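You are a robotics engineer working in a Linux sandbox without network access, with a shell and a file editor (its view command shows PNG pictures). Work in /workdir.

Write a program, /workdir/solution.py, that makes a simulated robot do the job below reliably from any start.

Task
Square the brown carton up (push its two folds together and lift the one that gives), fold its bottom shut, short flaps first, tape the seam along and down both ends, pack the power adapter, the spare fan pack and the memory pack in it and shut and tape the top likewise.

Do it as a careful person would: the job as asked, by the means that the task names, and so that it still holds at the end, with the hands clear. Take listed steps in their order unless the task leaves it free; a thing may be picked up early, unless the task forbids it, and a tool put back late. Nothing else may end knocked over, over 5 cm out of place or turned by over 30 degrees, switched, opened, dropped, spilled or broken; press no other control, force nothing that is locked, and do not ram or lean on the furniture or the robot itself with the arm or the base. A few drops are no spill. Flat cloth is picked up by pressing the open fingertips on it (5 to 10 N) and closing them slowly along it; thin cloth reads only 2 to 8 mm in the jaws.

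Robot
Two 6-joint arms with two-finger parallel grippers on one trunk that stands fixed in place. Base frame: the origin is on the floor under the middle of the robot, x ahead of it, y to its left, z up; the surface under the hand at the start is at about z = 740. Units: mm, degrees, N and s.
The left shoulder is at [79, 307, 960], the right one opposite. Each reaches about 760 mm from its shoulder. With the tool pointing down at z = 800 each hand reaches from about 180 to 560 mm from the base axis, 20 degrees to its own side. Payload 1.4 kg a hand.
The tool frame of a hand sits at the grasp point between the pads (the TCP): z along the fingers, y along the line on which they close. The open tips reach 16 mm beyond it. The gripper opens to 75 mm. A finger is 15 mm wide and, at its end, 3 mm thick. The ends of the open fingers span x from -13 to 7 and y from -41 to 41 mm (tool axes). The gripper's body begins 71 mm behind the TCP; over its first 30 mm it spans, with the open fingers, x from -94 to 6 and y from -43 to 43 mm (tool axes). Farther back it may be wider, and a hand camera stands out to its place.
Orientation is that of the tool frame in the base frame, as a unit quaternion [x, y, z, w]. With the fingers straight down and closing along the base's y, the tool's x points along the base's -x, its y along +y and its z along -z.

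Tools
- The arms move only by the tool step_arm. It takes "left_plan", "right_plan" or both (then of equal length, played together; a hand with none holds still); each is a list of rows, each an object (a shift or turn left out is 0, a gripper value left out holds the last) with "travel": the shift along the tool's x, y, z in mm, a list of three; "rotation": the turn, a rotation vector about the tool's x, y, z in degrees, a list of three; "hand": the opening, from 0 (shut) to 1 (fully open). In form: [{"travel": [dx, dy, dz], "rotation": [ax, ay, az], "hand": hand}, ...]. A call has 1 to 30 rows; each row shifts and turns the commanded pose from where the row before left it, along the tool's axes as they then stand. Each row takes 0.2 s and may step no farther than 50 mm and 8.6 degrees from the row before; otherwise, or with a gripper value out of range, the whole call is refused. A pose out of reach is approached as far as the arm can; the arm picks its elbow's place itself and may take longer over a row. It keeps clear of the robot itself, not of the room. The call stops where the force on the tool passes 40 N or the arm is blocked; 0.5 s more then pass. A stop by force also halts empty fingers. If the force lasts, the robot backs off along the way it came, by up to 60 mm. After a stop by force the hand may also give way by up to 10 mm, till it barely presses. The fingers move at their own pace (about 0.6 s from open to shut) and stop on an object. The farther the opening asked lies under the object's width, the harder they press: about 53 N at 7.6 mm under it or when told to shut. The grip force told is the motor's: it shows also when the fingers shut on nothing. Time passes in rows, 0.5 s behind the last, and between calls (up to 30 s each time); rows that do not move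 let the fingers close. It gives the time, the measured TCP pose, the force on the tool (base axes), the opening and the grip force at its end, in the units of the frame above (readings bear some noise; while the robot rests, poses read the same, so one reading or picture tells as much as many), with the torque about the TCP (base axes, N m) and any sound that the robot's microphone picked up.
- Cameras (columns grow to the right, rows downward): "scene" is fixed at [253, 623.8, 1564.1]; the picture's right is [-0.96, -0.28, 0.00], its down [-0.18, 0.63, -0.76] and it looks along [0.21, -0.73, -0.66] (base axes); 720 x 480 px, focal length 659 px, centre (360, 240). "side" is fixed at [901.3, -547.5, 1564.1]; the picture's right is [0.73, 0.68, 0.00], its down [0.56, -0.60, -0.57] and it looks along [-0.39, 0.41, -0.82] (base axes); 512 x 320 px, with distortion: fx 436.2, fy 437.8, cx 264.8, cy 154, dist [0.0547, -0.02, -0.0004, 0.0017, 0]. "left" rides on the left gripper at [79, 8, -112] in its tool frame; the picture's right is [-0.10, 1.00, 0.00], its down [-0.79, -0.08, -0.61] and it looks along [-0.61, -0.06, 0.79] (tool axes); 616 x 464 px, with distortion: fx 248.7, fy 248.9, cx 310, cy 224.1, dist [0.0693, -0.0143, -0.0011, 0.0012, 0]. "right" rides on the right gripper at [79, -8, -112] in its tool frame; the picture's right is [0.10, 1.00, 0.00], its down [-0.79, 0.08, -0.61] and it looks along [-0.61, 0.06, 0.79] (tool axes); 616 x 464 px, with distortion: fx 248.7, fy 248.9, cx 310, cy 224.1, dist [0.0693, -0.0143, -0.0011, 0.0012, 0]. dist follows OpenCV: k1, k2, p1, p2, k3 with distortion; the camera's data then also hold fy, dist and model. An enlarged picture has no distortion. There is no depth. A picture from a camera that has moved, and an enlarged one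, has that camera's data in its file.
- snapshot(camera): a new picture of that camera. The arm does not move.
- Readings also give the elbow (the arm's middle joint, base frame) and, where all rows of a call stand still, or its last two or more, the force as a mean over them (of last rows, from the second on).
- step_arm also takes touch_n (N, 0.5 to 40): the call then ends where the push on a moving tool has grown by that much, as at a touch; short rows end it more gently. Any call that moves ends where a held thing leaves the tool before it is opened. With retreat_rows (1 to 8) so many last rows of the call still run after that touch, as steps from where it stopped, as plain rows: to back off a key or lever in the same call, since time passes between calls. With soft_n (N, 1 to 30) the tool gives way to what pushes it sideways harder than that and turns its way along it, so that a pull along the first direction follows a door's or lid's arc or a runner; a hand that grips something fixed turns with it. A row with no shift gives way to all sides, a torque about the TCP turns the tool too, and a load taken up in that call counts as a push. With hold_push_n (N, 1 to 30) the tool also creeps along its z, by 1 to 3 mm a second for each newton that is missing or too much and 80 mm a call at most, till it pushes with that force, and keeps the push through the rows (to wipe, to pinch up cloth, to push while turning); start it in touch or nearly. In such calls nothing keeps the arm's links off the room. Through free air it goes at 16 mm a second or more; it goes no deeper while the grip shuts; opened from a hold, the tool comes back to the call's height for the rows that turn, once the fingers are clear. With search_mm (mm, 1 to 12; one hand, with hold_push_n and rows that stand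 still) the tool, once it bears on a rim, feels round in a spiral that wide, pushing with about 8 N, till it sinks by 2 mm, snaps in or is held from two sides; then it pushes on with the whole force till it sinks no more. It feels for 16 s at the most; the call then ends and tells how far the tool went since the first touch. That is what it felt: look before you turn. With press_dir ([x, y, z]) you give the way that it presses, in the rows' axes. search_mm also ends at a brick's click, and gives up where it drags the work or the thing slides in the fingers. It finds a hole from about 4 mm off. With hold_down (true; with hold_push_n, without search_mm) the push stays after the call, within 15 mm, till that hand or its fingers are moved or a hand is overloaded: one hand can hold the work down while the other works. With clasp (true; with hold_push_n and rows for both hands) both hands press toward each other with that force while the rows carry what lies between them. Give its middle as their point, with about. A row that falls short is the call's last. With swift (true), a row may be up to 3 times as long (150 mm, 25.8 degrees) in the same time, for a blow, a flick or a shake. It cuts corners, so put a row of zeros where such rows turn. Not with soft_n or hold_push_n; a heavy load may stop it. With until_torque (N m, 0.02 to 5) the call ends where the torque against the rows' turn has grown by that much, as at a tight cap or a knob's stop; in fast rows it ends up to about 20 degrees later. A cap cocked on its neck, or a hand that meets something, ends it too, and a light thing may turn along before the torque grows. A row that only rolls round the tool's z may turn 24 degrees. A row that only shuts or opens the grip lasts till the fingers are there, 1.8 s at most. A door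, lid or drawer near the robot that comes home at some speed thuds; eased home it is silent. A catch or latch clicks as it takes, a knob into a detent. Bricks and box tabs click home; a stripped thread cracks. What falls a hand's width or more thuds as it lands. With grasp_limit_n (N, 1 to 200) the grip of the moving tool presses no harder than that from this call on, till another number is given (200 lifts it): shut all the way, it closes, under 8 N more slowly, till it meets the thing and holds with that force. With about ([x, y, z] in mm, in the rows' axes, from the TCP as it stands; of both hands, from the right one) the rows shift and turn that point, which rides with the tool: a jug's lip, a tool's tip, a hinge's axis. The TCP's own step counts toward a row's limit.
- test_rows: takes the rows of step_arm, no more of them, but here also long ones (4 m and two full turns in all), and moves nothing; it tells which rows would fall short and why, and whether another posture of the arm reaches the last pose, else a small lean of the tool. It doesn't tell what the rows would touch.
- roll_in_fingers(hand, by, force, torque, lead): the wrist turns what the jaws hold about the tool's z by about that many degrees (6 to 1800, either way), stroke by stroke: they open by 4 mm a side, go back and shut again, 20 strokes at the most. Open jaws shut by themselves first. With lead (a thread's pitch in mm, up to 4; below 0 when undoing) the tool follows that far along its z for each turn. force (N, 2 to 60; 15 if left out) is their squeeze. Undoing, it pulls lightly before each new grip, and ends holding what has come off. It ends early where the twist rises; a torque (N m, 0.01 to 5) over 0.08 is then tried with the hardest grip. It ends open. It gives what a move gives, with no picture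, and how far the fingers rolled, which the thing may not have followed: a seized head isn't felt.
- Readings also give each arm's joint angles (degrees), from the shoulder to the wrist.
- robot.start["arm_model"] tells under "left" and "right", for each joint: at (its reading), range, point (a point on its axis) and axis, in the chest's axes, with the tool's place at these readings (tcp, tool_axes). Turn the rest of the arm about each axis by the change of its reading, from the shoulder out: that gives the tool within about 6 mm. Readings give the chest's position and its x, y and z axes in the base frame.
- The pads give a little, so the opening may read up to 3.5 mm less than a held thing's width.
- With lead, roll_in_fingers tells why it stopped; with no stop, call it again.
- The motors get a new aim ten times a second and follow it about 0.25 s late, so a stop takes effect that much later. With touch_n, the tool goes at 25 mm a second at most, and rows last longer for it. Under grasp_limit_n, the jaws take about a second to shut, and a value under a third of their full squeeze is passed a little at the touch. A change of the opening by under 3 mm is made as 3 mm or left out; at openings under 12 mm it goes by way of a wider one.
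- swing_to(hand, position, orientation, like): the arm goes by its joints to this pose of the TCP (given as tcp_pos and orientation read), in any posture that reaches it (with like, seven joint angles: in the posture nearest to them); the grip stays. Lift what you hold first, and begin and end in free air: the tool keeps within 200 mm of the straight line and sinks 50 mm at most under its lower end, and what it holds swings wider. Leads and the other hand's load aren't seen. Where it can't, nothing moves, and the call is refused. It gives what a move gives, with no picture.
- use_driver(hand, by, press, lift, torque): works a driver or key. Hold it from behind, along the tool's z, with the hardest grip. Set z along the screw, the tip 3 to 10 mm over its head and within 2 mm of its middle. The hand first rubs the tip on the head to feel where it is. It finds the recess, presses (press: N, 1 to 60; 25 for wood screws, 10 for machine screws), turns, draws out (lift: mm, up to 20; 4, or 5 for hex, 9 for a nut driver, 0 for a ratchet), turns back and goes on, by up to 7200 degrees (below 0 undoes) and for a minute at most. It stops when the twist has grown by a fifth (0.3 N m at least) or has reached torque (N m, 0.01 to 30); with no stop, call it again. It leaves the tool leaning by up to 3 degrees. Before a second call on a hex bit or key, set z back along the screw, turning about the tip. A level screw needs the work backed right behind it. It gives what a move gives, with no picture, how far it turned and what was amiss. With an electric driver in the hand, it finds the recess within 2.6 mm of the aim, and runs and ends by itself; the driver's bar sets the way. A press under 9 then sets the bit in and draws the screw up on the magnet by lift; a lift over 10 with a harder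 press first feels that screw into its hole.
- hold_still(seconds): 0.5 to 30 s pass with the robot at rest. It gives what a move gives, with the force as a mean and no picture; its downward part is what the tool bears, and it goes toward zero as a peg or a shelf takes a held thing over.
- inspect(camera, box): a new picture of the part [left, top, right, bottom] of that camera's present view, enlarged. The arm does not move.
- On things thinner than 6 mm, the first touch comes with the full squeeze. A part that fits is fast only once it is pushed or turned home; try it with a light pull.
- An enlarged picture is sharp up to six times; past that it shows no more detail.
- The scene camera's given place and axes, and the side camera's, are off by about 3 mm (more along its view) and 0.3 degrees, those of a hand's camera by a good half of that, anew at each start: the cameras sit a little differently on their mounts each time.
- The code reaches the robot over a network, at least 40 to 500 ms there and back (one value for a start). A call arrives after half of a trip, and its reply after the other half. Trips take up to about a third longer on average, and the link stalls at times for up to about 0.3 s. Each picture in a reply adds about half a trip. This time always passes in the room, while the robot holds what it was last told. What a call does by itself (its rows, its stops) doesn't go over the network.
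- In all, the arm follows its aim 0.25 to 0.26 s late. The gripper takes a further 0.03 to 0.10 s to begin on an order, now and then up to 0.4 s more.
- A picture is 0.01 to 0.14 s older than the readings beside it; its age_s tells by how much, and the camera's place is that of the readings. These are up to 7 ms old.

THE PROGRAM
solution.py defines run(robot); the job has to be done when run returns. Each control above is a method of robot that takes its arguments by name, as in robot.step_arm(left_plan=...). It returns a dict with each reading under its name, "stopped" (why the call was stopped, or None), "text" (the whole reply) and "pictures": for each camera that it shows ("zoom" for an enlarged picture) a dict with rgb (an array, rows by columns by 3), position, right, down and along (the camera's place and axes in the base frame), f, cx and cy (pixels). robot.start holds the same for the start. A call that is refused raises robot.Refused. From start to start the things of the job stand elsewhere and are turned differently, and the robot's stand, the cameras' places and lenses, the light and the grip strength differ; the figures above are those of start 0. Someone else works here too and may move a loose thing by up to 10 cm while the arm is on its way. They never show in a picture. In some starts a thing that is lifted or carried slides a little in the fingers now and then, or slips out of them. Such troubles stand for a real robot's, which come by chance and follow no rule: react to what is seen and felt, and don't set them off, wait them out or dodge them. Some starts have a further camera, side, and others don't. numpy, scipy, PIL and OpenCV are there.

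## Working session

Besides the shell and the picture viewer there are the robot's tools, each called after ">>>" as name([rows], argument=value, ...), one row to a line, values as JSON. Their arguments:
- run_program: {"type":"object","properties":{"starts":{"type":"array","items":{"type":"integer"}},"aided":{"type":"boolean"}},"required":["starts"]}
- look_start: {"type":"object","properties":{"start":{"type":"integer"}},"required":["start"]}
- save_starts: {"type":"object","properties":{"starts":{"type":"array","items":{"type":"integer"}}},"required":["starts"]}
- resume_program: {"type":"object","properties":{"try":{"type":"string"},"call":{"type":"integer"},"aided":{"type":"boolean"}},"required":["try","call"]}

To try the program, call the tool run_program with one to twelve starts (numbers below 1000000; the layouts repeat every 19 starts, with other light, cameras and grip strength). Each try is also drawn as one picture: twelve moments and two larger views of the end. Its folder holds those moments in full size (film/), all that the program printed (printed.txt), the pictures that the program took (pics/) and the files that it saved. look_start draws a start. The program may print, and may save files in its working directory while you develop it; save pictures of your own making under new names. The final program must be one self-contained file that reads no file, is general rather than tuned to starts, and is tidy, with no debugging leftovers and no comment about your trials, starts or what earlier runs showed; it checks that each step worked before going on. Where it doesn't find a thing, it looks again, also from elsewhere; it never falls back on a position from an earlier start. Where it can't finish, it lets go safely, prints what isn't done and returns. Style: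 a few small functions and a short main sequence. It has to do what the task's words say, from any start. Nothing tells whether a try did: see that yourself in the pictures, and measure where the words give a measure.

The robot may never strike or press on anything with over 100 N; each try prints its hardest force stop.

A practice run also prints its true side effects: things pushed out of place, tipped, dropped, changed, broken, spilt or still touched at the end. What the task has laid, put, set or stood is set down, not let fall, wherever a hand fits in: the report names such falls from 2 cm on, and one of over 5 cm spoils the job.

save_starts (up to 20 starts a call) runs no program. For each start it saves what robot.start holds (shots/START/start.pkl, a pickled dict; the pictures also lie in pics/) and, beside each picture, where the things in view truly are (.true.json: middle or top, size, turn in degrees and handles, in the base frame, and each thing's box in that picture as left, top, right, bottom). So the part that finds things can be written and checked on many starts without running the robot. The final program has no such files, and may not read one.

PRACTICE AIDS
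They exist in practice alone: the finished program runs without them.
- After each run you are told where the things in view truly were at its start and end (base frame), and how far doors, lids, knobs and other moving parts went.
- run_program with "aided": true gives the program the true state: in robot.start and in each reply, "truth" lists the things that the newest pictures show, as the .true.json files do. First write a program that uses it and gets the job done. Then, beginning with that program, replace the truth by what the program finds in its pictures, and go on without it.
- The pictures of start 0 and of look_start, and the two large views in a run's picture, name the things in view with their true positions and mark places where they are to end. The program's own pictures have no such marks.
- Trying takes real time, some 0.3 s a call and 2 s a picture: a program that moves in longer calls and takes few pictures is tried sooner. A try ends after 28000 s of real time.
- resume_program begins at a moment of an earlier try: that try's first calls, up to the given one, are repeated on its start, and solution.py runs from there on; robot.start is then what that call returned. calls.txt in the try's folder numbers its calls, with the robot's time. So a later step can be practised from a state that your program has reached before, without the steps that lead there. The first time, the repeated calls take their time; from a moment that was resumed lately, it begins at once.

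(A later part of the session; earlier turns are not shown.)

```bash
cd /workdir && cat src/a_geo.py src/b_rig.py
```

```text
"""Squares a flat carton up, shuts and tapes its bottom, packs three things in it, and shuts and tapes its top.

Lengths are in mm, angles in degrees, forces in N. A pose is a 4 x 4 matrix in the base frame.
The carton's frame has X along the seam toward the robot's left, Y toward the front wall and Z toward the flaps in work.
"""
import collections
import contextlib
import heapq
import itertools
import math
import re

import cv2
import numpy as np
from scipy.spatial.distance import cdist
from scipy.spatial.transform import Rotation


class Trouble(Exception):
    """A step did not work."""


# ---------------------------------------------------------------- geometry

X, Y, Z = np.eye(3)
CORNERS = np.array(list(itertools.product((-1.0, 1.0), repeat=3)))


def sin(degrees):
    return np.sin(np.radians(degrees))


def cos(degrees):
    return np.cos(np.radians(degrees))


def angle(y, x):
    return np.degrees(np.arctan2(y, x))


def unit(v):
    return np.asarray(v, float) / np.linalg.norm(v)


def rot(axis, degrees):
    """Rotation about an axis; a stack of them for an array of angles."""
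    K = np.cross(np.eye(3), unit(axis))
    a = np.asarray(degrees, float)[..., None, None]
    return np.eye(3) + sin(a) * K + (1 - cos(a)) * (K @ K)


def rotvec(R):
    return Rotation.from_matrix(R).as_rotvec(degrees=True)


def from_rotvec(v):
    return Rotation.from_rotvec(np.array(v, float), degrees=True).as_matrix()


def pose(p=(0, 0, 0), R=np.eye(3)):
    T = np.zeros(np.broadcast_shapes(np.shape(p)[:-1], R.shape[:-2]) + (4, 4))
    T[..., :3, :3], T[..., :3, 3], T[..., 3, 3] = R, p, 1
    return T


def flat_pose(x, y, z, yaw):
    return pose(np.stack(np.broadcast_arrays(x, y, z), -1), rot(Z, yaw))


def heading(T):
    return angle(T[1, 0], T[0, 0])


def raised(T, height):
    return pose((0, 0, height)) @ T


def inv(T):
    return np.linalg.inv(T)


def apply(T, points):
    points = np.asarray(points, float)
    if points.ndim == 1:
        return T[..., :3, :3] @ points + T[..., :3, 3]
    return points @ np.swapaxes(T[..., :3, :3], -1, -2) + T[..., None, :3, 3]


def between(A, B, t):
    return pose(A[:3, 3] + t * (B[:3, 3] - A[:3, 3]), A[:3, :3] @ from_rotvec(t * rotvec(A[:3, :3].T @ B[:3, :3])))


def nudged(T, change):
    """T, shifted by change[:3] and turned about its own origin by change[3:6]."""
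    return pose(T[:3, 3] + change[:3], from_rotvec(change[3:6]) @ T[:3, :3])


def nudge_between(A, B):
    return np.r_[B[:3, 3] - A[:3, 3], rotvec(B[:3, :3] @ A[:3, :3].T)]


def aim(z, x):
    """Tool axes with the fingers along z and the camera's side as near to x as may be."""
    z = unit(z)
    x = unit(np.asarray(x, float) - z * np.dot(x, z))
    return np.column_stack([x, np.cross(z, x), z])


def tip_at(p, R):
    """Tool pose that puts the finger tips at p."""
    return pose(p, R) @ pose((0, 0, -16))


def block(low, high):
    return np.where(CORNERS < 0, low, high).astype(float)


def drum(x, y, radius, low, high, sides=24):
    a = np.arange(sides) * 360 / sides
    return np.array([(x + radius * cos(b), y + radius * sin(b), z) for b in a for z in (low, high)])


def box_around(T, points):
    """The box with the axes of T that holds these points of T's frame: its pose and half its size."""
    low, high = np.min(points, 0), np.max(points, 0)
    return T @ pose((low + high) / 2), (high - low) / 2


def box_gap(points, box):
    """Distance of points from a box, below zero inside it."""
    d = np.abs(apply(inv(box[0]), points)) - box[1]
    return np.linalg.norm(np.maximum(d, 0), axis=-1) + np.minimum(d.max(-1), 0)


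# ---------------------------------------------------------------- the arms

SIDE = {'left': 1.0, 'right': -1.0}
OTHER = {'left': 'right', 'right': 'left'}
LIMITS = np.array([[-148, 173], [-88, 118], [24, 175], [-88, 88], [2, 178], [-118, 118]], float)
STIFFNESS = np.array([80e3, 80e3, 80e3, 10e3, 10e3, 10e3])
LEVERS = np.array([7, 7, 6, 4, 3, 2])
NUDGES = np.array(list(itertools.product(range(-60, 61, 5), range(-60, 61, 5), range(-60, 61, 10))))
DOWN = aim(-Z, -X)
BEAM = block((-130, -480, 780), (160, 480, 850))
POLE = block((-110, -45, 780), (-15, 45, 1700))


def mount(hand):
    return np.array([60, 300 * SIDE[hand], 960])


def link_frames(hand, q):
    """Frames of the arm's links, from the shoulder to the tool, at joint angles q."""
    s, q = -SIDE[hand], np.moveaxis(q, -1, 0)
    T, frames = pose(mount(hand), rot(Z, s * q[0])), []
    for shift, axis, turn in (((20, 0, 0), Y, q[1]), ((0, 0, 264), Y, q[2]), ((-60, 0, 245), Y, q[3]),
                              ((0, 0, 74), X, s * (q[4] - 90)), ((0, 0, 35.3), Z, s * q[5]), ((44, 0, 131), Z, 0)):
        T = T @ pose(shift, rot(axis, turn))
        frames.append(T)
    return frames


def joints_for(hand, T):
    """Elbow-up joint angles for tool poses. Beyond the arm's length the elbow's angle falls below its limit."""
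    s = -SIDE[hand]
    w = np.moveaxis(apply(T, (-44, 0, -166.3)) - mount(hand), -1, 0)
    yaw = angle(w[1], w[0])
    R = rot(Z, -yaw) @ T[..., :3, :3]
    swing = -np.degrees(np.arcsin(np.clip(R[..., 1, 2], -1, 1)))
    pitch = (angle(R[..., 0, 2], R[..., 2, 2]) + 45) % 360 - 45
    r, z = np.hypot(w[0], w[1]) - 20 - 74 * sin(pitch), w[2] - 74 * cos(pitch)
    upper, fore = 264.0, math.hypot(60, 245)
    reach = (r * r + z * z - upper ** 2 - fore ** 2) / (2 * upper * fore)
    bend = np.degrees(np.arccos(np.clip(reach, -1, 1))) - 100 * np.maximum(reach - 1, 0)
    shoulder = angle(r, z) - angle(fore * sin(bend), upper + fore * cos(bend))
    elbow = bend + angle(60, 245)
    return np.stack([s * yaw, shoulder, elbow, pitch - shoulder - elbow, s * swing + 90, s * angle(R[..., 1, 0], R[..., 1, 1])], -1)


def joint_margin(q):
    return np.minimum(q - LIMITS[:, 0], LIMITS[:, 1] - q).min(-1)


def joint_torques(hand, q, point, force, torque=0.0):
    """Torques (N mm) at the joints from a force at a point of the tool."""
    s, f = -SIDE[hand], link_frames(hand, q)
    axes = [s * Z, f[0][:3, 1], f[1][:3, 1], f[2][:3, 1], s * f[3][:3, 0], s * f[4][:3, 2]]
    origins = [mount(hand)] + [T[:3, 3] for T in f[:5]]
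    return np.array([a @ (np.cross(point - o, force) + torque) for a, o in zip(axes, origins)])


def hand_parts(hand, width):
    """Corners of the convex parts of a hand in its tool frame: the fingers, the body and the camera."""
    w = width / 2
    finger = np.array([(-4, w, 16), (4, w, 16), (-4, w + 3, 16), (4, w + 3, 16), (-16, w, -5), (-16, w + 6, -5), (6, w + 8, -5),
                       (-45, w + 8, -30), (6, w + 15, -30), (-84, w, -64), (-84, w + 12, -64), (6, w, -64), (6, w + 26, -62)])
    camera = np.array([79, 8 * SIDE[hand], -112]) + 17 * CORNERS
    return [finger, finger * (1, -1, 1), block((-94, -48, -101), (6, 48, -66)), camera]


def arm_balls(hand, q, width, load=np.zeros((0, 3))):
    """Middles and radii of balls that cover the arm from the elbow on, with what the hand holds."""
    f = link_frames(hand, q)
    skin = np.vstack(hand_parts(hand, width) + [load, [(-44, y, z) for y in (-48, 48) for z in (-66, -101)], [(-94, 0, -85), (35, 0, -120)]])
    groups = ((f[5], skin, 0), (f[5], [(-44, 0, -125), (-44, 0, -165)], 38), (f[2], [(0, 0, 74), (0, 0, 37), (0, 0, 0)], 48),
              (f[1], [(-60, 0, z) for z in range(0, 220, 50)], 42))
    return np.concatenate([apply(T, p) for T, p, _ in groups], -2), np.concatenate([[r] * len(p) for _, p, r in groups])


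# ---------------------------------------------------------------- moving

class Arm:
    """One arm. Its poses are true ones: the errors of its readings, as far as the pictures have shown them, are taken off.

    The errors are the offsets of its joints (6), the lean (2) and shift (3) of its foot, and the seat of its camera (6)."""

    SPREAD = (0.6, 0.7, 0.6, 2.5, 1.2, 2.5, 0.4, 0.5, 3, 3, 3, 1.5, 1.5, 1.5, 0.2, 0.2, 0.2)
    PLAY = np.r_[0.15, 0.15, 0.15, 0.3, 0.3, 0.6, np.zeros(11)]

    def __init__(self, cell, name):
        self.cell, self.name = cell, name
        self.errors = np.r_[0, 1.0, 0.4, 0, 0, 0, 0, -1.1, np.zeros(9)]
        self.foot = self.foot_for(self.errors)
        self.held, self.hold, self.source, self.pressing = None, None, None, False
        self.follow_reading()

    def foot_for(self, errors):
        home, lean = pose((340, 280 * SIDE[self.name], 960), DOWN), pose(R=from_rotvec((errors[6], errors[7], 0)))
        bent = lean @ link_frames(self.name, joints_for(self.name, home) + errors[:6])[-1]
        return pose(errors[8:11] + home[:3, 3] - bent[:3, 3]) @ lean

    def correct(self, change):
        self.errors = self.errors + change
        self.foot = self.foot_for(self.errors)

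    def camera(self, given, errors):
        """True pose of the hand's camera, from the one given with its picture."""
        tool = self.foot_for(errors) @ link_frames(self.name, self.q + errors[:6])[-1]
        return tool @ nudged(inv(self.reading) @ given, errors[11:])

    def joints(self, T):
        return joints_for(self.name, inv(self.foot) @ T) - self.errors[:6]

    def tool(self, q):
        return self.foot @ link_frames(self.name, q + self.errors[:6])[-1]

    @property
    def reading(self):
        last = self.cell.last
        return pose(last[self.name + '_tcp_pos'], Rotation.from_quat(last[self.name + '_orientation']).as_matrix())

    @property
    def q(self):
        return joints_for(self.name, self.reading)

    @property
    def place(self):
        return self.tool(self.q)

    @property
    def aim(self):
        return self.tool(self.order)

    @property
    def tip(self):
        return apply(self.place, (0, 0, 16))

    @property
    def width(self):
        return self.cell.last[self.name + '_gripper_width']

    @property
    def force(self):
        return np.array(self.cell.last[self.name + '_wrist_force'])

    @property
    def other(self):
        return self.cell.arms[OTHER[self.name]]

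    def give(self, q, force, point):
        """How far the soft joints give way to a force at a point of the tool."""
        at = apply(link_frames(self.name, q)[-1], point)
        return np.degrees(joint_torques(self.name, q, at, np.asarray(force, float)) / STIFFNESS)

    def sag(self, q):
        if self.held is None:
            return np.zeros(6)
        return self.give(q, -self.held.weight * Z, apply(inv(self.hold), self.held.middle))

    def pushing(self, T, force, point=(0, 0, 0)):
        """The aim with which the tool, held up at T, pushes with this force."""
        q = self.joints(T)
        return self.tool(q + self.give(q, force, point))

    def follow_reading(self):
        self.sent, self.order = self.reading, self.q + self.sag(self.q)

    def rows(self, path, width):
        rows = []
        for q in path:
            T = link_frames(self.name, q - self.sag(q))[-1]
            step = inv(self.sent) @ T
            rows.append({'travel': step[:3, 3].tolist(), 'rotation': rotvec(step[:3, :3]).tolist()})
            self.sent, self.order = T, q
        if width is not None:
            rows[0]['hand'] = float(np.clip(width / 75, 0, 1))
        return rows

    def move(self, *poses, width=None, **options):
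        self.cell.move({self: poses}, widths={self: width}, **options)

    def stay(self, rows=3, width=None, **options):
        self.cell.play({self: np.tile(self.order, (rows, 1))}, {self: width}, **options)

    def go(self, T, width=None):
        """Go to T by a free way."""
        self.cell.play({self: paced(self, route(self, self.joints(T)))}, {self: width})

    def hold_down(self, force):
        self.pressing = True
        self.stay(15, hold_push_n=force, press_dir=(self.reading[:3, :3].T @ -Z).tolist(), hold_down=True)

    def lift_off(self, *poses):
        """Leave a hold_down. The robot has shifted the aim by itself; the force tells by how much."""
        wrench = np.r_[self.force, 1000 * np.array(self.cell.last[self.name + '_torque'])]
        self.order = self.q - np.degrees(joint_torques(self.name, self.q, self.reading[:3, 3], wrench[:3], wrench[3:]) / STIFFNESS)
        self.sent, self.pressing = link_frames(self.name, self.order)[-1], False
        self.move(*poses)
        self.follow_reading()

    def carry(self, thing, hold=None):
        """Take up a load, or none. What the robot was told stays as it is, so that the next move eases the weight on or off."""
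        told = self.order - self.sag(self.order)
        self.held, self.hold = thing, hold
        self.order = told + self.sag(told)

    def lose_hold(self):
        """What the hand held has slipped out. It is believed to lie below, till it is looked for."""
        thing = self.held
        thing.fall(self.place @ inv(self.hold))
        self.carry(None)
        raise Trouble(f'the {thing.name} slipped out of the {self.name} hand')

    def balls(self, q, width=None):
        load = np.zeros((0, 3)) if self.held is None else apply(inv(self.hold), self.held.skin())
        middles, radii = arm_balls(self.name, q + self.errors[:6], self.width if width is None else width, load)
        return apply(self.foot, middles), radii

    def clearance(self, q, width=None, boxes=None):
        """Least distance from things, from the other arm and from its own upper arm, at these joint angles."""
        middles, radii = self.balls(q, width)
        others, their_radii = self.other.balls(self.other.q)
        gaps = [box_gap(middles, box) for box in (self.cell.obstacles() if boxes is None else boxes)]
        gaps.append((cdist(middles.reshape(-1, 3), others) - their_radii - 15).min(1).reshape(middles.shape[:-1]))
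        upper = apply(link_frames(self.name, q)[0], [(0, 0, z) for z in range(-50, 151, 50)])
        gaps.append(np.linalg.norm(middles[..., None, :] - upper[..., None, :, :], axis=-1).min(-1) - 52)
        return (np.min(gaps, 0) - radii).min(-1)

    def eased(self, T, point=(0, 0, 16), margin=12.0):
        """T, turned about a point of the tool as little as the reach asks."""
        if joint_margin(self.joints(T)) >= margin:
            return T
        choices = pose(apply(T, point), from_rotvec(NUDGES) @ T[:3, :3]) @ pose(-np.asarray(point, float))
        return choices[np.argmin(np.linalg.norm(NUDGES, axis=1) + 10 * np.maximum(margin - joint_margin(self.joints(choices)), 0))]


def route(arm, goal):
    """Corners of a way through the joint angles that keeps clear of things; an A* search that tests its edges late."""
    ends = np.array([arm.order, goal])
    lifted = [raised(T, up) @ pose((0, 0, -back)) for T in arm.tool(ends) for up, back in ((60, 0), (130, 0), (0, 70), (70, 70))]
    dice = arm.cell.dice
    spots = ends[0] + dice.random((500, 1)) * (goal - ends[0]) + dice.normal(size=(500, 6)) * (20, 25, 30, 30, 25, 30)
    spots = np.vstack([arm.joints(np.array(lifted)), spots])
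    spots = spots[joint_margin(spots) > 3]
    boxes = arm.cell.obstacles()
    spots = np.vstack([ends, spots[arm.clearance(spots, boxes=boxes) > 30][:70]])
    length, end_gaps = cdist(spots * LEVERS, spots * LEVERS), arm.clearance(ends, boxes=boxes)

    def lack(a, b):
        q = np.linspace(spots[a], spots[b], int(length[a, b] / 15) + 2)
        needed = np.minimum(28, (end_gaps - 2 + 0.15 * cdist(q * LEVERS, ends * LEVERS)).min(1))
        return np.maximum(needed - arm.clearance(q, boxes=boxes), 0).max()

    queue, done = [(0.0, 0.0, (0,), True)], set()
    while True:
        _, cost, way, tested = heapq.heappop(queue)
        if way[-1] in done:
            continue
        if not tested:
            cost += 40 * lack(*way[-2:])
            heapq.heappush(queue, (cost + length[way[-1], 1], cost, way, True))
        elif way[-1] != 1:
            done.add(way[-1])
            for k, leg in enumerate(length[way[-1]] + 20):
                heapq.heappush(queue, (cost + leg + length[k, 1], cost + leg, way + (k,), False))
        elif max(map(lack, way, way[1:])) > 20:
            raise Trouble(f'the {arm.name} hand has no free way')
        else:
            return spots[list(way)]


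def paced(arm, corners):
    """Joint angles, row by row, along a way, with a short halt at each corner."""
    path = []
    for a, b in zip(corners, corners[1:]):
        share = np.linspace(0, 1, 40)
        T = arm.tool(a + share[:, None] * (b - a))
        rows = np.r_[0, np.cumsum(rows_between(T[:-1], T[1:], *((32, 7) if arm.held is None else (20, 4.5))))]
        path += [a + s * (b - a) for s in np.interp(np.linspace(0, rows[-1], int(rows[-1]) + 2)[1:], rows, share)] + [b]


def rows_between(A, B, step, turn):
    gap = inv(A) @ B
    return np.maximum(np.linalg.norm(gap[..., :3, 3], axis=-1) / step, np.linalg.norm(rotvec(gap[..., :3, :3]), axis=-1) / turn)
```

```bash
cd /workdir && cat src/c_vision.py src/d_cell.py
```

```text
# ---------------------------------------------------------------- pictures

class SceneCamera:
    name, SPREAD, PLAY = 'scene', (3, 3, 4, 0.3, 0.3, 0.3), np.full(6, 0.03)

    def __init__(self):
        self.errors = np.zeros(6)

    def correct(self, change):
        self.errors = self.errors + change

    @staticmethod
    def camera(given, errors):
        return nudged(given, errors)


class View:
    """A picture without lens distortion, and which of its pixels are free of the robot and of other things."""

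    def __init__(self, eye, picture):
        axes = np.column_stack([picture['right'], picture['down'], picture['along']])
        self.eye, self.given = eye, pose(picture['position'], Rotation.from_matrix(axes).as_matrix())
        self.place = eye.camera(self.given, eye.errors)
        self.f = np.array([picture['f'], picture.get('fy', picture['f'])], float)
        self.centre = np.array([picture['cx'], picture['cy']]) - 0.5
        height, width = picture['rgb'].shape[:2]
        K = np.array([[self.f[0], 0, self.centre[0]], [0, self.f[1], self.centre[1]], [0, 0, 1]])
        u, v = cv2.initUndistortRectifyMap(K, np.array(picture.get('dist', np.zeros(5))), None, K, (width, height), cv2.CV_32FC1)
        self.rgb = cv2.GaussianBlur(cv2.remap(picture['rgb'].astype(np.float32), u, v, cv2.INTER_LINEAR), (0, 0), 0.7)
        self.inside = ((u > 1) & (v > 1) & (u < width - 2) & (v < height - 2)).astype(np.float32)
        self.free, self.ground = self.inside.copy(), np.median(self.rgb, (0, 1))

    def pixels(self, local):
        return local[..., :2] / np.maximum(local[..., 2:], 5.0) * self.f + self.centre

    def project(self, points):
        return self.pixels(apply(inv(self.place), points))

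    def hide(self, corners, spread):
        """Mark what a convex thing covers as not seen."""
        local = apply(inv(self.place), corners)
        if local[:, 2].max() > 20:
            hull = cv2.convexHull(np.clip(self.pixels(local), -5000, 5000).astype(np.int32))
            cv2.fillConvexPoly(self.free, hull, 0)
            cv2.polylines(self.free, [hull], True, 0, 2 * spread + 1)

    def hide_arm(self, arm):
        for part in hand_parts(arm.name, arm.width)[:3 if arm is self.eye else 4]:
            self.hide(apply(arm.place, part), 5)
        frames = link_frames(arm.name, arm.q)
        spine = [mount(arm.name), *(apply(frames[k], p) for k, p in ((0, (0, 0, 0)), (1, (0, 0, 0)), (1, (-60, 0, 0)), (2, (0, 0, 0)),
                                                                     (3, (0, 0, 0)), (5, (-44, 0, -135))))]
        for a, b in zip(spine, spine[1:]):
            for middle in apply(inv(self.place), np.linspace(a, b, 8)):
                if middle[2] > 40 and arm is not self.eye:
                    cv2.circle(self.free, np.int32(self.pixels(middle)).tolist(), int(58 * self.f[0] / middle[2]), 0, -1)
        if arm is self.eye:
            self.free[int(self.centre[1] + 0.3 * self.f[1]):] = 0

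    def tint(self):
        """Logarithms of red, green and blue against the board's."""
        return np.moveaxis(np.log((self.rgb + 8) / (self.ground + 8)).astype(np.float32), -1, 0)


def sample(image, pixels):
    flat = np.asarray(pixels, np.float32).reshape(-1, pixels.shape[-2], 2)
    return cv2.remap(image, flat[..., 0], flat[..., 1], cv2.INTER_LINEAR).reshape(pixels.shape[:-1] + image.shape[2:])


def commonest(colours):
    logs = np.log(colours + 8)
    logs -= 0.8 * logs.mean(1, keepdims=True)
    alike = cdist(logs, logs) < 0.06
    return np.median(colours[alike[alike.sum(1).argmax()]], 0)


def ramp(value, low, high):
    return np.clip((value - low) / (high - low), 0, 1).astype(np.float32)


# Each of these gives how much each pixel looks like a part of the thing, and how much like that thing alone.

def carton_colours(view):
    r, _, b = np.moveaxis(view.rgb, -1, 0)
    brown = ramp((r - b) / (r + b + 12), -0.04, 0.3)
    return brown, brown


def gun_colours(view):
    r, g, _ = np.moveaxis(view.rgb, -1, 0)
    return carton_colours(view)[0], ramp((r - g) / (r + g + 12), 0.17, 0.3)


def board_colours(view):
    _, g, b = view.tint()
    grey = ramp(b + 3 * (b - g), -0.8, 0.25)
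    return grey, 0.25 * grey


def black_colours(view):
    r, g, b = view.tint()
    dark = ramp(-np.maximum(np.maximum(r, g), b), 0.15, 1.0)
    return dark, dark


def printed_colours(view, ink):
    r, g, b = view.tint()
    return np.maximum(ink, np.maximum(ramp(r + g + b, 0.2, 1.4), ramp(r - b, 0.04, 0.25))), ink


def blue_colours(view):
    r, g, b = view.tint()
    return printed_colours(view, ramp(np.minimum(b - r, 2.5 * (b - g)), 0.1, 0.6))


def green_colours(view):
    r, g, b = view.tint()
    return printed_colours(view, ramp(np.minimum(g - r, g - b), 0.05, 0.3))


def outline(view, parts, spacing=3.5):
    """Points on the outline of convex parts (corners in the camera's frame), as shares between two corners, with outward normals."""
    hulls, ends, shares, normals, first = [], [np.zeros((0, 2), int)], [np.zeros(0)], [np.zeros((0, 2))], 0
    for corners in parts:
        if corners[:, 2].min() > 15:
            pixels = view.pixels(corners)
            order = cv2.convexHull(pixels.astype(np.float32), returnPoints=False)[:, 0]
            sides = np.roll(pixels[order], -1, 0) - pixels[order]
            lengths = np.linalg.norm(sides, axis=1) + 1e-9
            outward = sides[:, ::-1] * (1, -1) / lengths[:, None]
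            run = np.r_[0, np.cumsum(np.minimum(lengths, 600))]
            at = np.arange(spacing / 2, run[-1], spacing)
            k = np.searchsorted(run, at) - 1
            hulls.append((outward, (pixels[order] * outward).sum(1)))
            ends.append(first + np.c_[order[k], np.roll(order, -1)[k]])
            shares.append((at - run[k]) / np.diff(run)[k])
            normals.append(outward[k])
        first += len(corners)
    ends, shares, normals = np.vstack(ends), np.concatenate(shares)[:, None], np.vstack(normals)
    pixels = outline_pixels(view, parts, ends, shares)
    keep = (pixels > 2).all(1) & (pixels < np.array(view.free.shape[::-1]) - 3).all(1)
    for (outward, limits), out in itertools.product(hulls, (0.3, 2.0, 5.0)):
        keep &= ((pixels + out * normals) @ outward.T - limits).max(1) > 0
    return ends[keep], shares[keep], normals[keep]


def outline_pixels(view, parts, ends, shares):
    corners = np.vstack(parts)
    return view.pixels(corners[ends[:, 0]] * (1 - shares) + corners[ends[:, 1]] * shares)


def edges_near(view, likeness, pixels, normals, reach):
    """Along each normal: how far off the thing's edge is, and how clear it is (below 0 where it is hidden)."""
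    steps = np.arange(-reach - 4, reach + 4.1, 0.5)
    lines = pixels[:, None] + steps[:, None] * normals[:, None]
    kernel = np.r_[np.linspace(0.5, 1, 8), 0, -np.linspace(1, 0.5, 8)][None] / 6
    drop = cv2.filter2D(sample(likeness, lines), -1, kernel)[:, 8:-8]
    clear = cv2.erode(sample(view.free, lines), np.ones((1, 13)))[:, 8:-8] > 0.99
    steps = steps[8:-8]
    peaks = clear & (drop >= np.roll(drop, 1, 1)) & (drop >= np.roll(drop, -1, 1))
    peaks[:, [0, -1]] = False
    score = np.where(peaks, drop * (1 - 0.5 * (steps / reach) ** 2), 0)
    best = np.clip(score.argmax(1), 1, len(steps) - 2)
    a, b, c = (drop[np.arange(len(best)), best + k] for k in (-1, 0, 1))
    offset = steps[best] + np.clip(0.25 * (a - c) / np.minimum(a - 2 * b + c, -1e-6), -0.25, 0.25)
    return offset, np.where(clear[:, len(steps) // 2], np.where(score.max(1) > 0, b, 0), -1)


Fit = collections.namedtuple('Fit', 'change covariance share count')


def fit_outline(view, likeness, shape, expected):
    """Find the change x, of expected covariance, at which the parts shape(x) match the picture."""
    prior, x = inv(expected), np.zeros(len(expected))
    for reach in (28, 22, 16, 12, 9, 6, 4, 4):
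        parts = shape(x)
        ends, shares, normals = outline(view, parts)
        if len(ends) < 8:
            return Fit(x, expected, 0.0, 0)
        pixels = outline_pixels(view, parts, ends, shares)
        J = np.column_stack([((outline_pixels(view, shape(x + 0.05 * e), ends, shares) - pixels) * normals).sum(1) / 0.05
                             for e in np.eye(len(x))])
        offset, clearness = edges_near(view, likeness, pixels, normals, reach)
        trust, step = ramp(clearness, 0.1, 0.4), np.zeros(len(x))
        for scale in reach * np.array([0.6, 0.4, 0.3, 0.2, 0.2]):
            miss = offset - J @ step
            weight = trust / (1 + (miss / scale) ** 2) ** 2 / (1.3 + 0.35 * reach) ** 2
            information = J.T @ (J * weight[:, None]) + prior
            step = np.linalg.solve(information, J.T @ (weight * offset) - prior @ x)
        x = x + step
    count = int(((np.abs(miss) < 2.0) & (trust > 0.3)).sum())
    return Fit(x, inv(information), count / max((clearness >= 0).sum(), 1), count)


def likely_places(view, thing, middle, values, reach, cell_size=4):
    """The best few places for a thing: its outline is slid over the picture as that falls on the level of its middle."""
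    likeness, mark = thing.colours(view)
    steps = np.arange(-reach - thing.radius - 30, reach + thing.radius + 30, cell_size)
    grid = middle[:3, 3] + np.stack(np.broadcast_arrays(steps[None], steps[:, None], 0), -1)
    pixels = view.project(grid)
    free = sample(view.free, pixels) * (apply(inv(view.place), grid)[..., 2] > 30)
    evidence, marked = ((sample(image, pixels) * free).astype(np.float32) for image in (likeness - 0.5, mark))
    distance = np.linalg.norm(grid - middle[:3, 3], axis=-1)
    allowed = thing.cell.on_board(grid, -30) & (distance < reach)
    turns, scores = [nudged(middle, np.r_[np.zeros(5), yaw]) for yaw in thing.yaws], []
    for T in turns:
        stamp = np.zeros((int(2 * thing.radius + 120) // cell_size | 1,) * 2, np.float32)
        for part in thing.parts(values):
            rays = apply(T, part) - view.place[:3, 3]
            shadow = view.place[:3, 3] + rays * (middle[2, 3] - view.place[2, 3]) / np.minimum(rays[:, 2:], -20) - middle[:3, 3]
            cv2.fillConvexPoly(stamp, cv2.convexHull(np.int32(np.round(shadow[:, :2] / cell_size + len(stamp) // 2))), 1)
        inner, outer = stamp - cv2.erode(stamp, np.ones((7, 7))), cv2.dilate(stamp, np.ones((7, 7))) - stamp
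        edged = cv2.filter2D(evidence, -1, inner / inner.sum() - outer / outer.sum(), borderType=0)
        filled = cv2.filter2D(marked, -1, stamp / stamp.sum(), borderType=0)
        scores.append(np.where(allowed & (filled > 0.08), edged + filled - 0.03 * distance / reach, -1))
    scores, places = np.array(scores), []
    while len(places) < 4 and scores.max() > 0.15:
        k, row, column = np.unravel_index(scores.argmax(), scores.shape)
        places.append(pose(grid[row, column], turns[k][:3, :3]))
        scores[max(k - 1, 0):k + 2, max(row - 6, 0):row + 7, max(column - 6, 0):column + 7] = -1
    return places


# ---------------------------------------------------------------- the things

TOP = 748.0
STANDING, UPRIGHT = TOP + 121, TOP + 47
FOUND = np.array([20, 20, 0.7, 0.4, 0.4, 10])
LYING = np.array([[0, 0, -1.0], [1, 0, 0], [0, -1, 0]])


def lying_at(thing, x, y, yaw=0.0):
    return flat_pose(x, y, TOP + (29 if thing is thing.cell.gun else thing.skin()[:, 2].max()), yaw)


class Thing:
    """A thing with the corners of its convex parts in its own frame. Its place is None while it is not known.

    Its guesses are other pairs of place and values that it may have, till a view tells them apart."""

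    def __init__(self, cell, name, colours, shape, yaws, weight=0.0, middle=(0, 0, 0)):
        self.cell, self.name, self.colours, self.shape, self.yaws = cell, name, colours, shape, yaws
        self.weight, self.middle = weight, middle
        self.place, self.values, self.guesses = None, np.zeros(0), []

    def parts(self, values=None):
        return self.shape

    def skin(self, values=None):
        return np.vstack([part[::len(part) // 20 * 2 + 1] for part in self.parts(values)])

    @property
    def radius(self):
        return np.linalg.norm(self.skin(), axis=1).max()

    def box(self):
        return box_around(self.place, self.skin())

    def matches(self, fit):
        return fit.share > {self.cell.board: 0.55, self.cell.gun: 0.63}.get(self, 0.7) and fit.count > 22

    def offset(self, place, values):
        """How far a guess lies from what is believed."""
        return cdist(apply(place, self.skin(values)), apply(self.place, self.skin())).min(1).max()

    def expect(self, spread, *guesses):
        (self.place, self.values), *self.guesses = guesses
        self.cell.belief.reset(self, spread)

    def fall(self, place):
        self.expect(FOUND, (lying_at(self, *place[:2, 3], heading(place)), self.values))

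    def correct(self, change):
        if self.place is not None:
            self.place, self.values = nudged(self.place, change), self.values + change[6:]


class Carton(Thing):
    """Its values are the skew (0 when square) and the angles of the flaps: left, right, front, back at +Z, then at -Z."""

    def __init__(self, cell):
        super().__init__(cell, 'carton', carton_colours, None, range(-36, 37, 6))
        self.values = np.r_[88.0, np.zeros(8)]

    def fall(self, place):
        """It may stand or lie now, and be skewed."""
        x, y, yaw = *place[:2, 3], heading(place)
        guesses = [(flat_pose(x, y, STANDING, yaw), skew) for skew in (3, 20)]
        guesses += [(flat_pose(x, y, TOP + 3.5 + 75 * cos(skew), yaw - 90) @ pose(R=LYING), skew) for skew in (3, 20, 45, 88)]
        self.expect(np.r_[20, 20, 3, 1, 1, 10, 8, np.full(8, 5.0)], *[(T, np.r_[skew, np.zeros(8)]) for T, skew in guesses])

    def parts(self, values=None):
        skew, *flaps = self.values if values is None else values
        across, parts = np.array([sin(skew), cos(skew), 0]), []
        for k, (middle, way, length, height) in enumerate(((110 * X, across, 75, 41.5), (-110 * X, -across, 75, 41.5),
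                                                           (75 * across, -X, 110, 45.5), (-75 * across, X, 110, 45.5))):
            out = np.array([way[1], -way[0], 0])
            middle = middle + 1.75 * out
            parts.append(middle + CORNERS @ np.array([length * way, 1.75 * out, height * Z]))
            for up, fold in ((Z, flaps[k]), (-Z, flaps[k + 4])):
                along, face = cos(fold) * up - sin(fold) * out, cos(fold) * out + sin(fold) * up
                parts.append(middle + height * up + 38 * along + CORNERS @ np.array([(length - 2) * way, 1.75 * face, 38 * along]))
        return parts


class Belief:
    """A Kalman filter over the errors of arms and cameras and the places of things."""

    def __init__(self):
        self.spans, self.covariance = {}, np.zeros((0, 0))

    def reset(self, item, spread):
        if item not in self.spans:
            self.spans[item] = len(self.covariance) + np.arange(len(spread))
            self.covariance = np.pad(self.covariance, (0, len(spread)))
        self.covariance[self.spans[item]] = self.covariance[:, self.spans[item]] = 0
        self.loosen(item, spread)

    def loosen(self, item, spread):
        span = self.spans[item][:len(spread)]
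        self.covariance[span, span] += np.square(spread)

    def link(self, view, thing, place):
        """How a thing's look in a picture hangs on all that is estimated, and the covariance to expect of that look."""
        eye = view.eye
        J = np.column_stack([nudge_between(place, view.place @ inv(eye.camera(view.given, eye.errors + 0.01 * e)) @ place) / 0.01
                             for e in np.eye(len(eye.errors))])
        A = np.zeros((len(self.spans[thing]), len(self.covariance)))
        A[:, self.spans[thing]], A[:6, self.spans[eye]] = np.eye(len(A)), J
        expected = A @ self.covariance @ A.T + 1e-4 * np.eye(len(A))
        expected[:6, :6] += J * eye.PLAY ** 2 @ J.T
        return A, expected

    def fit(self, view, thing, place, values):
        def shape(x):
            T = inv(view.place) @ nudged(place, x)
            return [apply(T, part) for part in thing.parts(values + x[6:])]
        return fit_outline(view, thing.colours(view)[0], shape, self.link(view, thing, place)[1])

    def best_fits(self, view, thing, guesses):
        """Fit, place and values of each guess that matches a view about as well as any, in the order given."""
        fits = [(self.fit(view, thing, *guess), *guess) for guess in guesses]
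        scores = [thing.matches(fit) * fit.share ** 3 * fit.count for fit, *_ in fits]
        return [fit for fit, score in zip(fits, scores) if score > 0.9 * max(scores)]

    def update(self, view, thing, fit):
        A, expected = self.link(view, thing, thing.place)
        gain = self.covariance @ A.T @ inv(expected)
        self.covariance -= gain @ (expected - fit.covariance) @ gain.T
        for item, span in self.spans.items():
            item.correct(gain[span] @ fit.change)
        view.place = view.eye.camera(view.given, view.eye.errors)


# ---------------------------------------------------------------- the work cell

ROLLER = np.array([141.5, -50.5, 0])
BOARD_SHAPE = [block((-180, y, -1), (180, y + 220, 0)) for y in (-440, -220, 0, 220)]
GUN_SHAPE = [drum(36, 9, 54, -24, 26), drum(*ROLLER[:2], 12, -24, 24, 8),
             np.vstack([block((-152, -29, -13), (-23, -7, 14)), block((-152, -26, -16), (-23, -10, 17))])]
PACKS = (('fan pack', blue_colours, (85, 56, 26)), ('power adapter', black_colours, (108, 46, 30)), ('memory pack', green_colours, (92, 44, 20)))


class Cell:
    """The robot and the things before it."""

    def __init__(self, robot):
        self.robot, self.last, self.gun_home = robot, robot.start, None
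        self.dice = np.random.default_rng(0)
        self.arms = {name: Arm(self, name) for name in SIDE}
        self.left, self.right, self.scene = self.arms['left'], self.arms['right'], SceneCamera()
        self.board = Thing(self, 'board', board_colours, BOARD_SHAPE, range(-12, 13, 4))
        self.carton = Carton(self)
        self.gun = Thing(self, 'tape gun', gun_colours, GUN_SHAPE, range(0, 360, 12), 5.2, (20, -5, -3))
        self.packs = [Thing(self, name, colours, [CORNERS * size / 2], range(0, 180, 15), 1.0) for name, colours, size in PACKS]
        self.belief = Belief()
        for eye in (self.left, self.right, self.scene):
            self.belief.reset(eye, eye.SPREAD)
        for thing in [self.board, self.carton, self.gun] + self.packs:
            self.belief.reset(thing, np.r_[FOUND, np.full(len(thing.values), 2.0)])

    def send(self, paths, widths, options):
        told = {arm: (arm.sent, arm.order) for arm in paths}
        try:
            self.last = self.robot.step_arm(**{arm.name + '_plan': arm.rows(path, widths.get(arm)) for arm, path in paths.items()}, **options)
        except self.robot.Refused as refusal:
            for arm in paths:
                arm.sent, arm.order = told[arm]
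            raise Trouble(f'a move was refused: {refusal}')

    def play(self, paths, widths, **options):
        """Run equally long paths of joint angles, one set a row. A stop is trouble, unless it only tells that jaws ran empty as meant."""
        if joint_margin(np.array(list(paths.values()))).min() < 0:
            raise Trouble('a hand cannot reach its aim')
        first = 0
        while first < len(next(iter(paths.values()))):
            self.send({arm: path[first:first + 30] for arm, path in paths.items()}, widths, options)
            stop, short = self.last['stopped'], [arm for arm in paths if f'{arm.name} hand out of reach' in self.last['text']]
            for arm in self.arms.values() if stop else short:
                arm.follow_reading()
            emptied = re.search(r'row (\d+) \((\w+).*left the tool', stop or '')
            for arm in self.arms.values():
                if arm.held and (emptied and emptied[2] == arm.name or arm.held is not self.carton and arm.width < 8):
                    arm.lose_hold()
            if not emptied and (stop or short):
                raise Trouble(f'a move was stopped: {stop or "out of reach"}')
            first += int(emptied[1]) - 1 if emptied else 30

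    def move(self, goals, step=30.0, turn=7.0, widths=None, **options):
        """Move one or both hands straight through the poses given for them."""
        paths = {arm: [arm.aim] for arm in goals}
        for poses in zip(*goals.values()):
            legs = [(path, path[-1], T) for path, T in zip(paths.values(), poses)]
            rows = int(max(rows_between(A, B, step, turn) for _, A, B in legs)) + 1
            for path, A, B in legs:
                path += [between(A, B, (k + 1) / rows) for k in range(rows)]
        self.play({arm: arm.joints(np.array(path[1:])) for arm, path in paths.items()}, widths or {}, **options)

    def loose_things(self):
        held = [arm.held for arm in self.arms.values()]
        return [thing for thing in [self.carton, self.gun] + self.packs if thing.place is not None and thing not in held]

    def obstacles(self, but=()):
        """Boxes round the table, the robot's stand, the card that leans behind the board, and the things."""
        boxes = [box_around(np.eye(4), points) for points in (block((-500, -2000, 0), (2000, 2000, TOP)), BEAM, POLE)]
        if self.board.place is not None:
            boxes.append(box_around(self.board.place @ pose((197, 0, 0), rot(Y, 24)), block((0, -600, -50), (300, 600, 380))))
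        return boxes + [thing.box() for thing in self.loose_things() if thing not in but]

    def on_board(self, points, margin):
        if self.board.place is None:
            return np.ones(np.shape(points)[:-1], bool)
        return (np.abs(apply(inv(self.board.place), points)[..., :2]) < (180 - margin, 440 - margin)).all(-1)

    def view(self, eye):
        self.last = {**self.last, **self.robot.snapshot(camera=eye.name)}
        return self.prepared(eye, self.last['pictures'][eye.name])

    def prepared(self, eye, picture):
        """The view of a picture, with the robot marked in it and the board's colour taken from it."""
        view = View(eye, picture)
        view.hide(BEAM, 2)
        for arm in self.arms.values():
            view.hide_arm(arm)
            if arm.held is not None:
                arm.held.place = arm.place @ inv(arm.hold)
        view.inside = view.free
        return view

    def single_out(self, view, thing):
        view.free = view.inside.copy()
        for other in [self.carton, self.gun] + self.packs:
            if other is not thing and other.place is not None:
                view.hide(apply(other.place, other.skin()), 3)
        if self.board.place is not None:
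            spots = np.stack(np.meshgrid(np.arange(-160, 161, 16), np.arange(-420, 421, 20), 0), -1)[:, :, 0]
            pixels = view.project(apply(self.board.place, spots))
            colours = sample(view.rgb, pixels)[sample(view.free, pixels) > 0.99]
            if len(colours) > 10:
                view.ground = commonest(colours)

    def see(self, view, thing, near=None, reach=160):
        """Measure a thing in a view, and search round about if it is not clearly where it was believed.

        Returns how far off the thing may still be, as seen from that camera: without bound if it was not seen."""
        self.single_out(view, thing)
        guesses = [] if thing.place is None else [(thing.place, thing.values)] + thing.guesses
        fits = self.belief.best_fits(view, thing, guesses)
        if reach and (not fits or thing.guesses and fits[0][0].share < 0.9):
            before = self.belief.covariance.copy()
            self.belief.loosen(thing, FOUND)
            fits = self.belief.best_fits(view, thing, [fit[1:] for fit in fits] + [
                (T, values) for place, values in guesses or [(near, thing.values)]
                for T in likely_places(view, thing, place if near is None or thing.guesses else near, values, reach)]) or fits
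            if not fits:
                self.belief.covariance = before
        if not fits:
            return math.inf
        (fit, thing.place, thing.values), *rivals = fits
        self.belief.update(view, thing, fit)
        rivals = [(nudged(place, rival.change), values + rival.change[6:]) for rival, place, values in rivals]
        thing.guesses = [rival for rival in rivals if thing.offset(*rival) > 25][:3]
        x, y, *_, yaw = np.diag(fit.covariance)[:6]
        return math.sqrt(x + y + yaw * (thing.radius / 57) ** 2)
```

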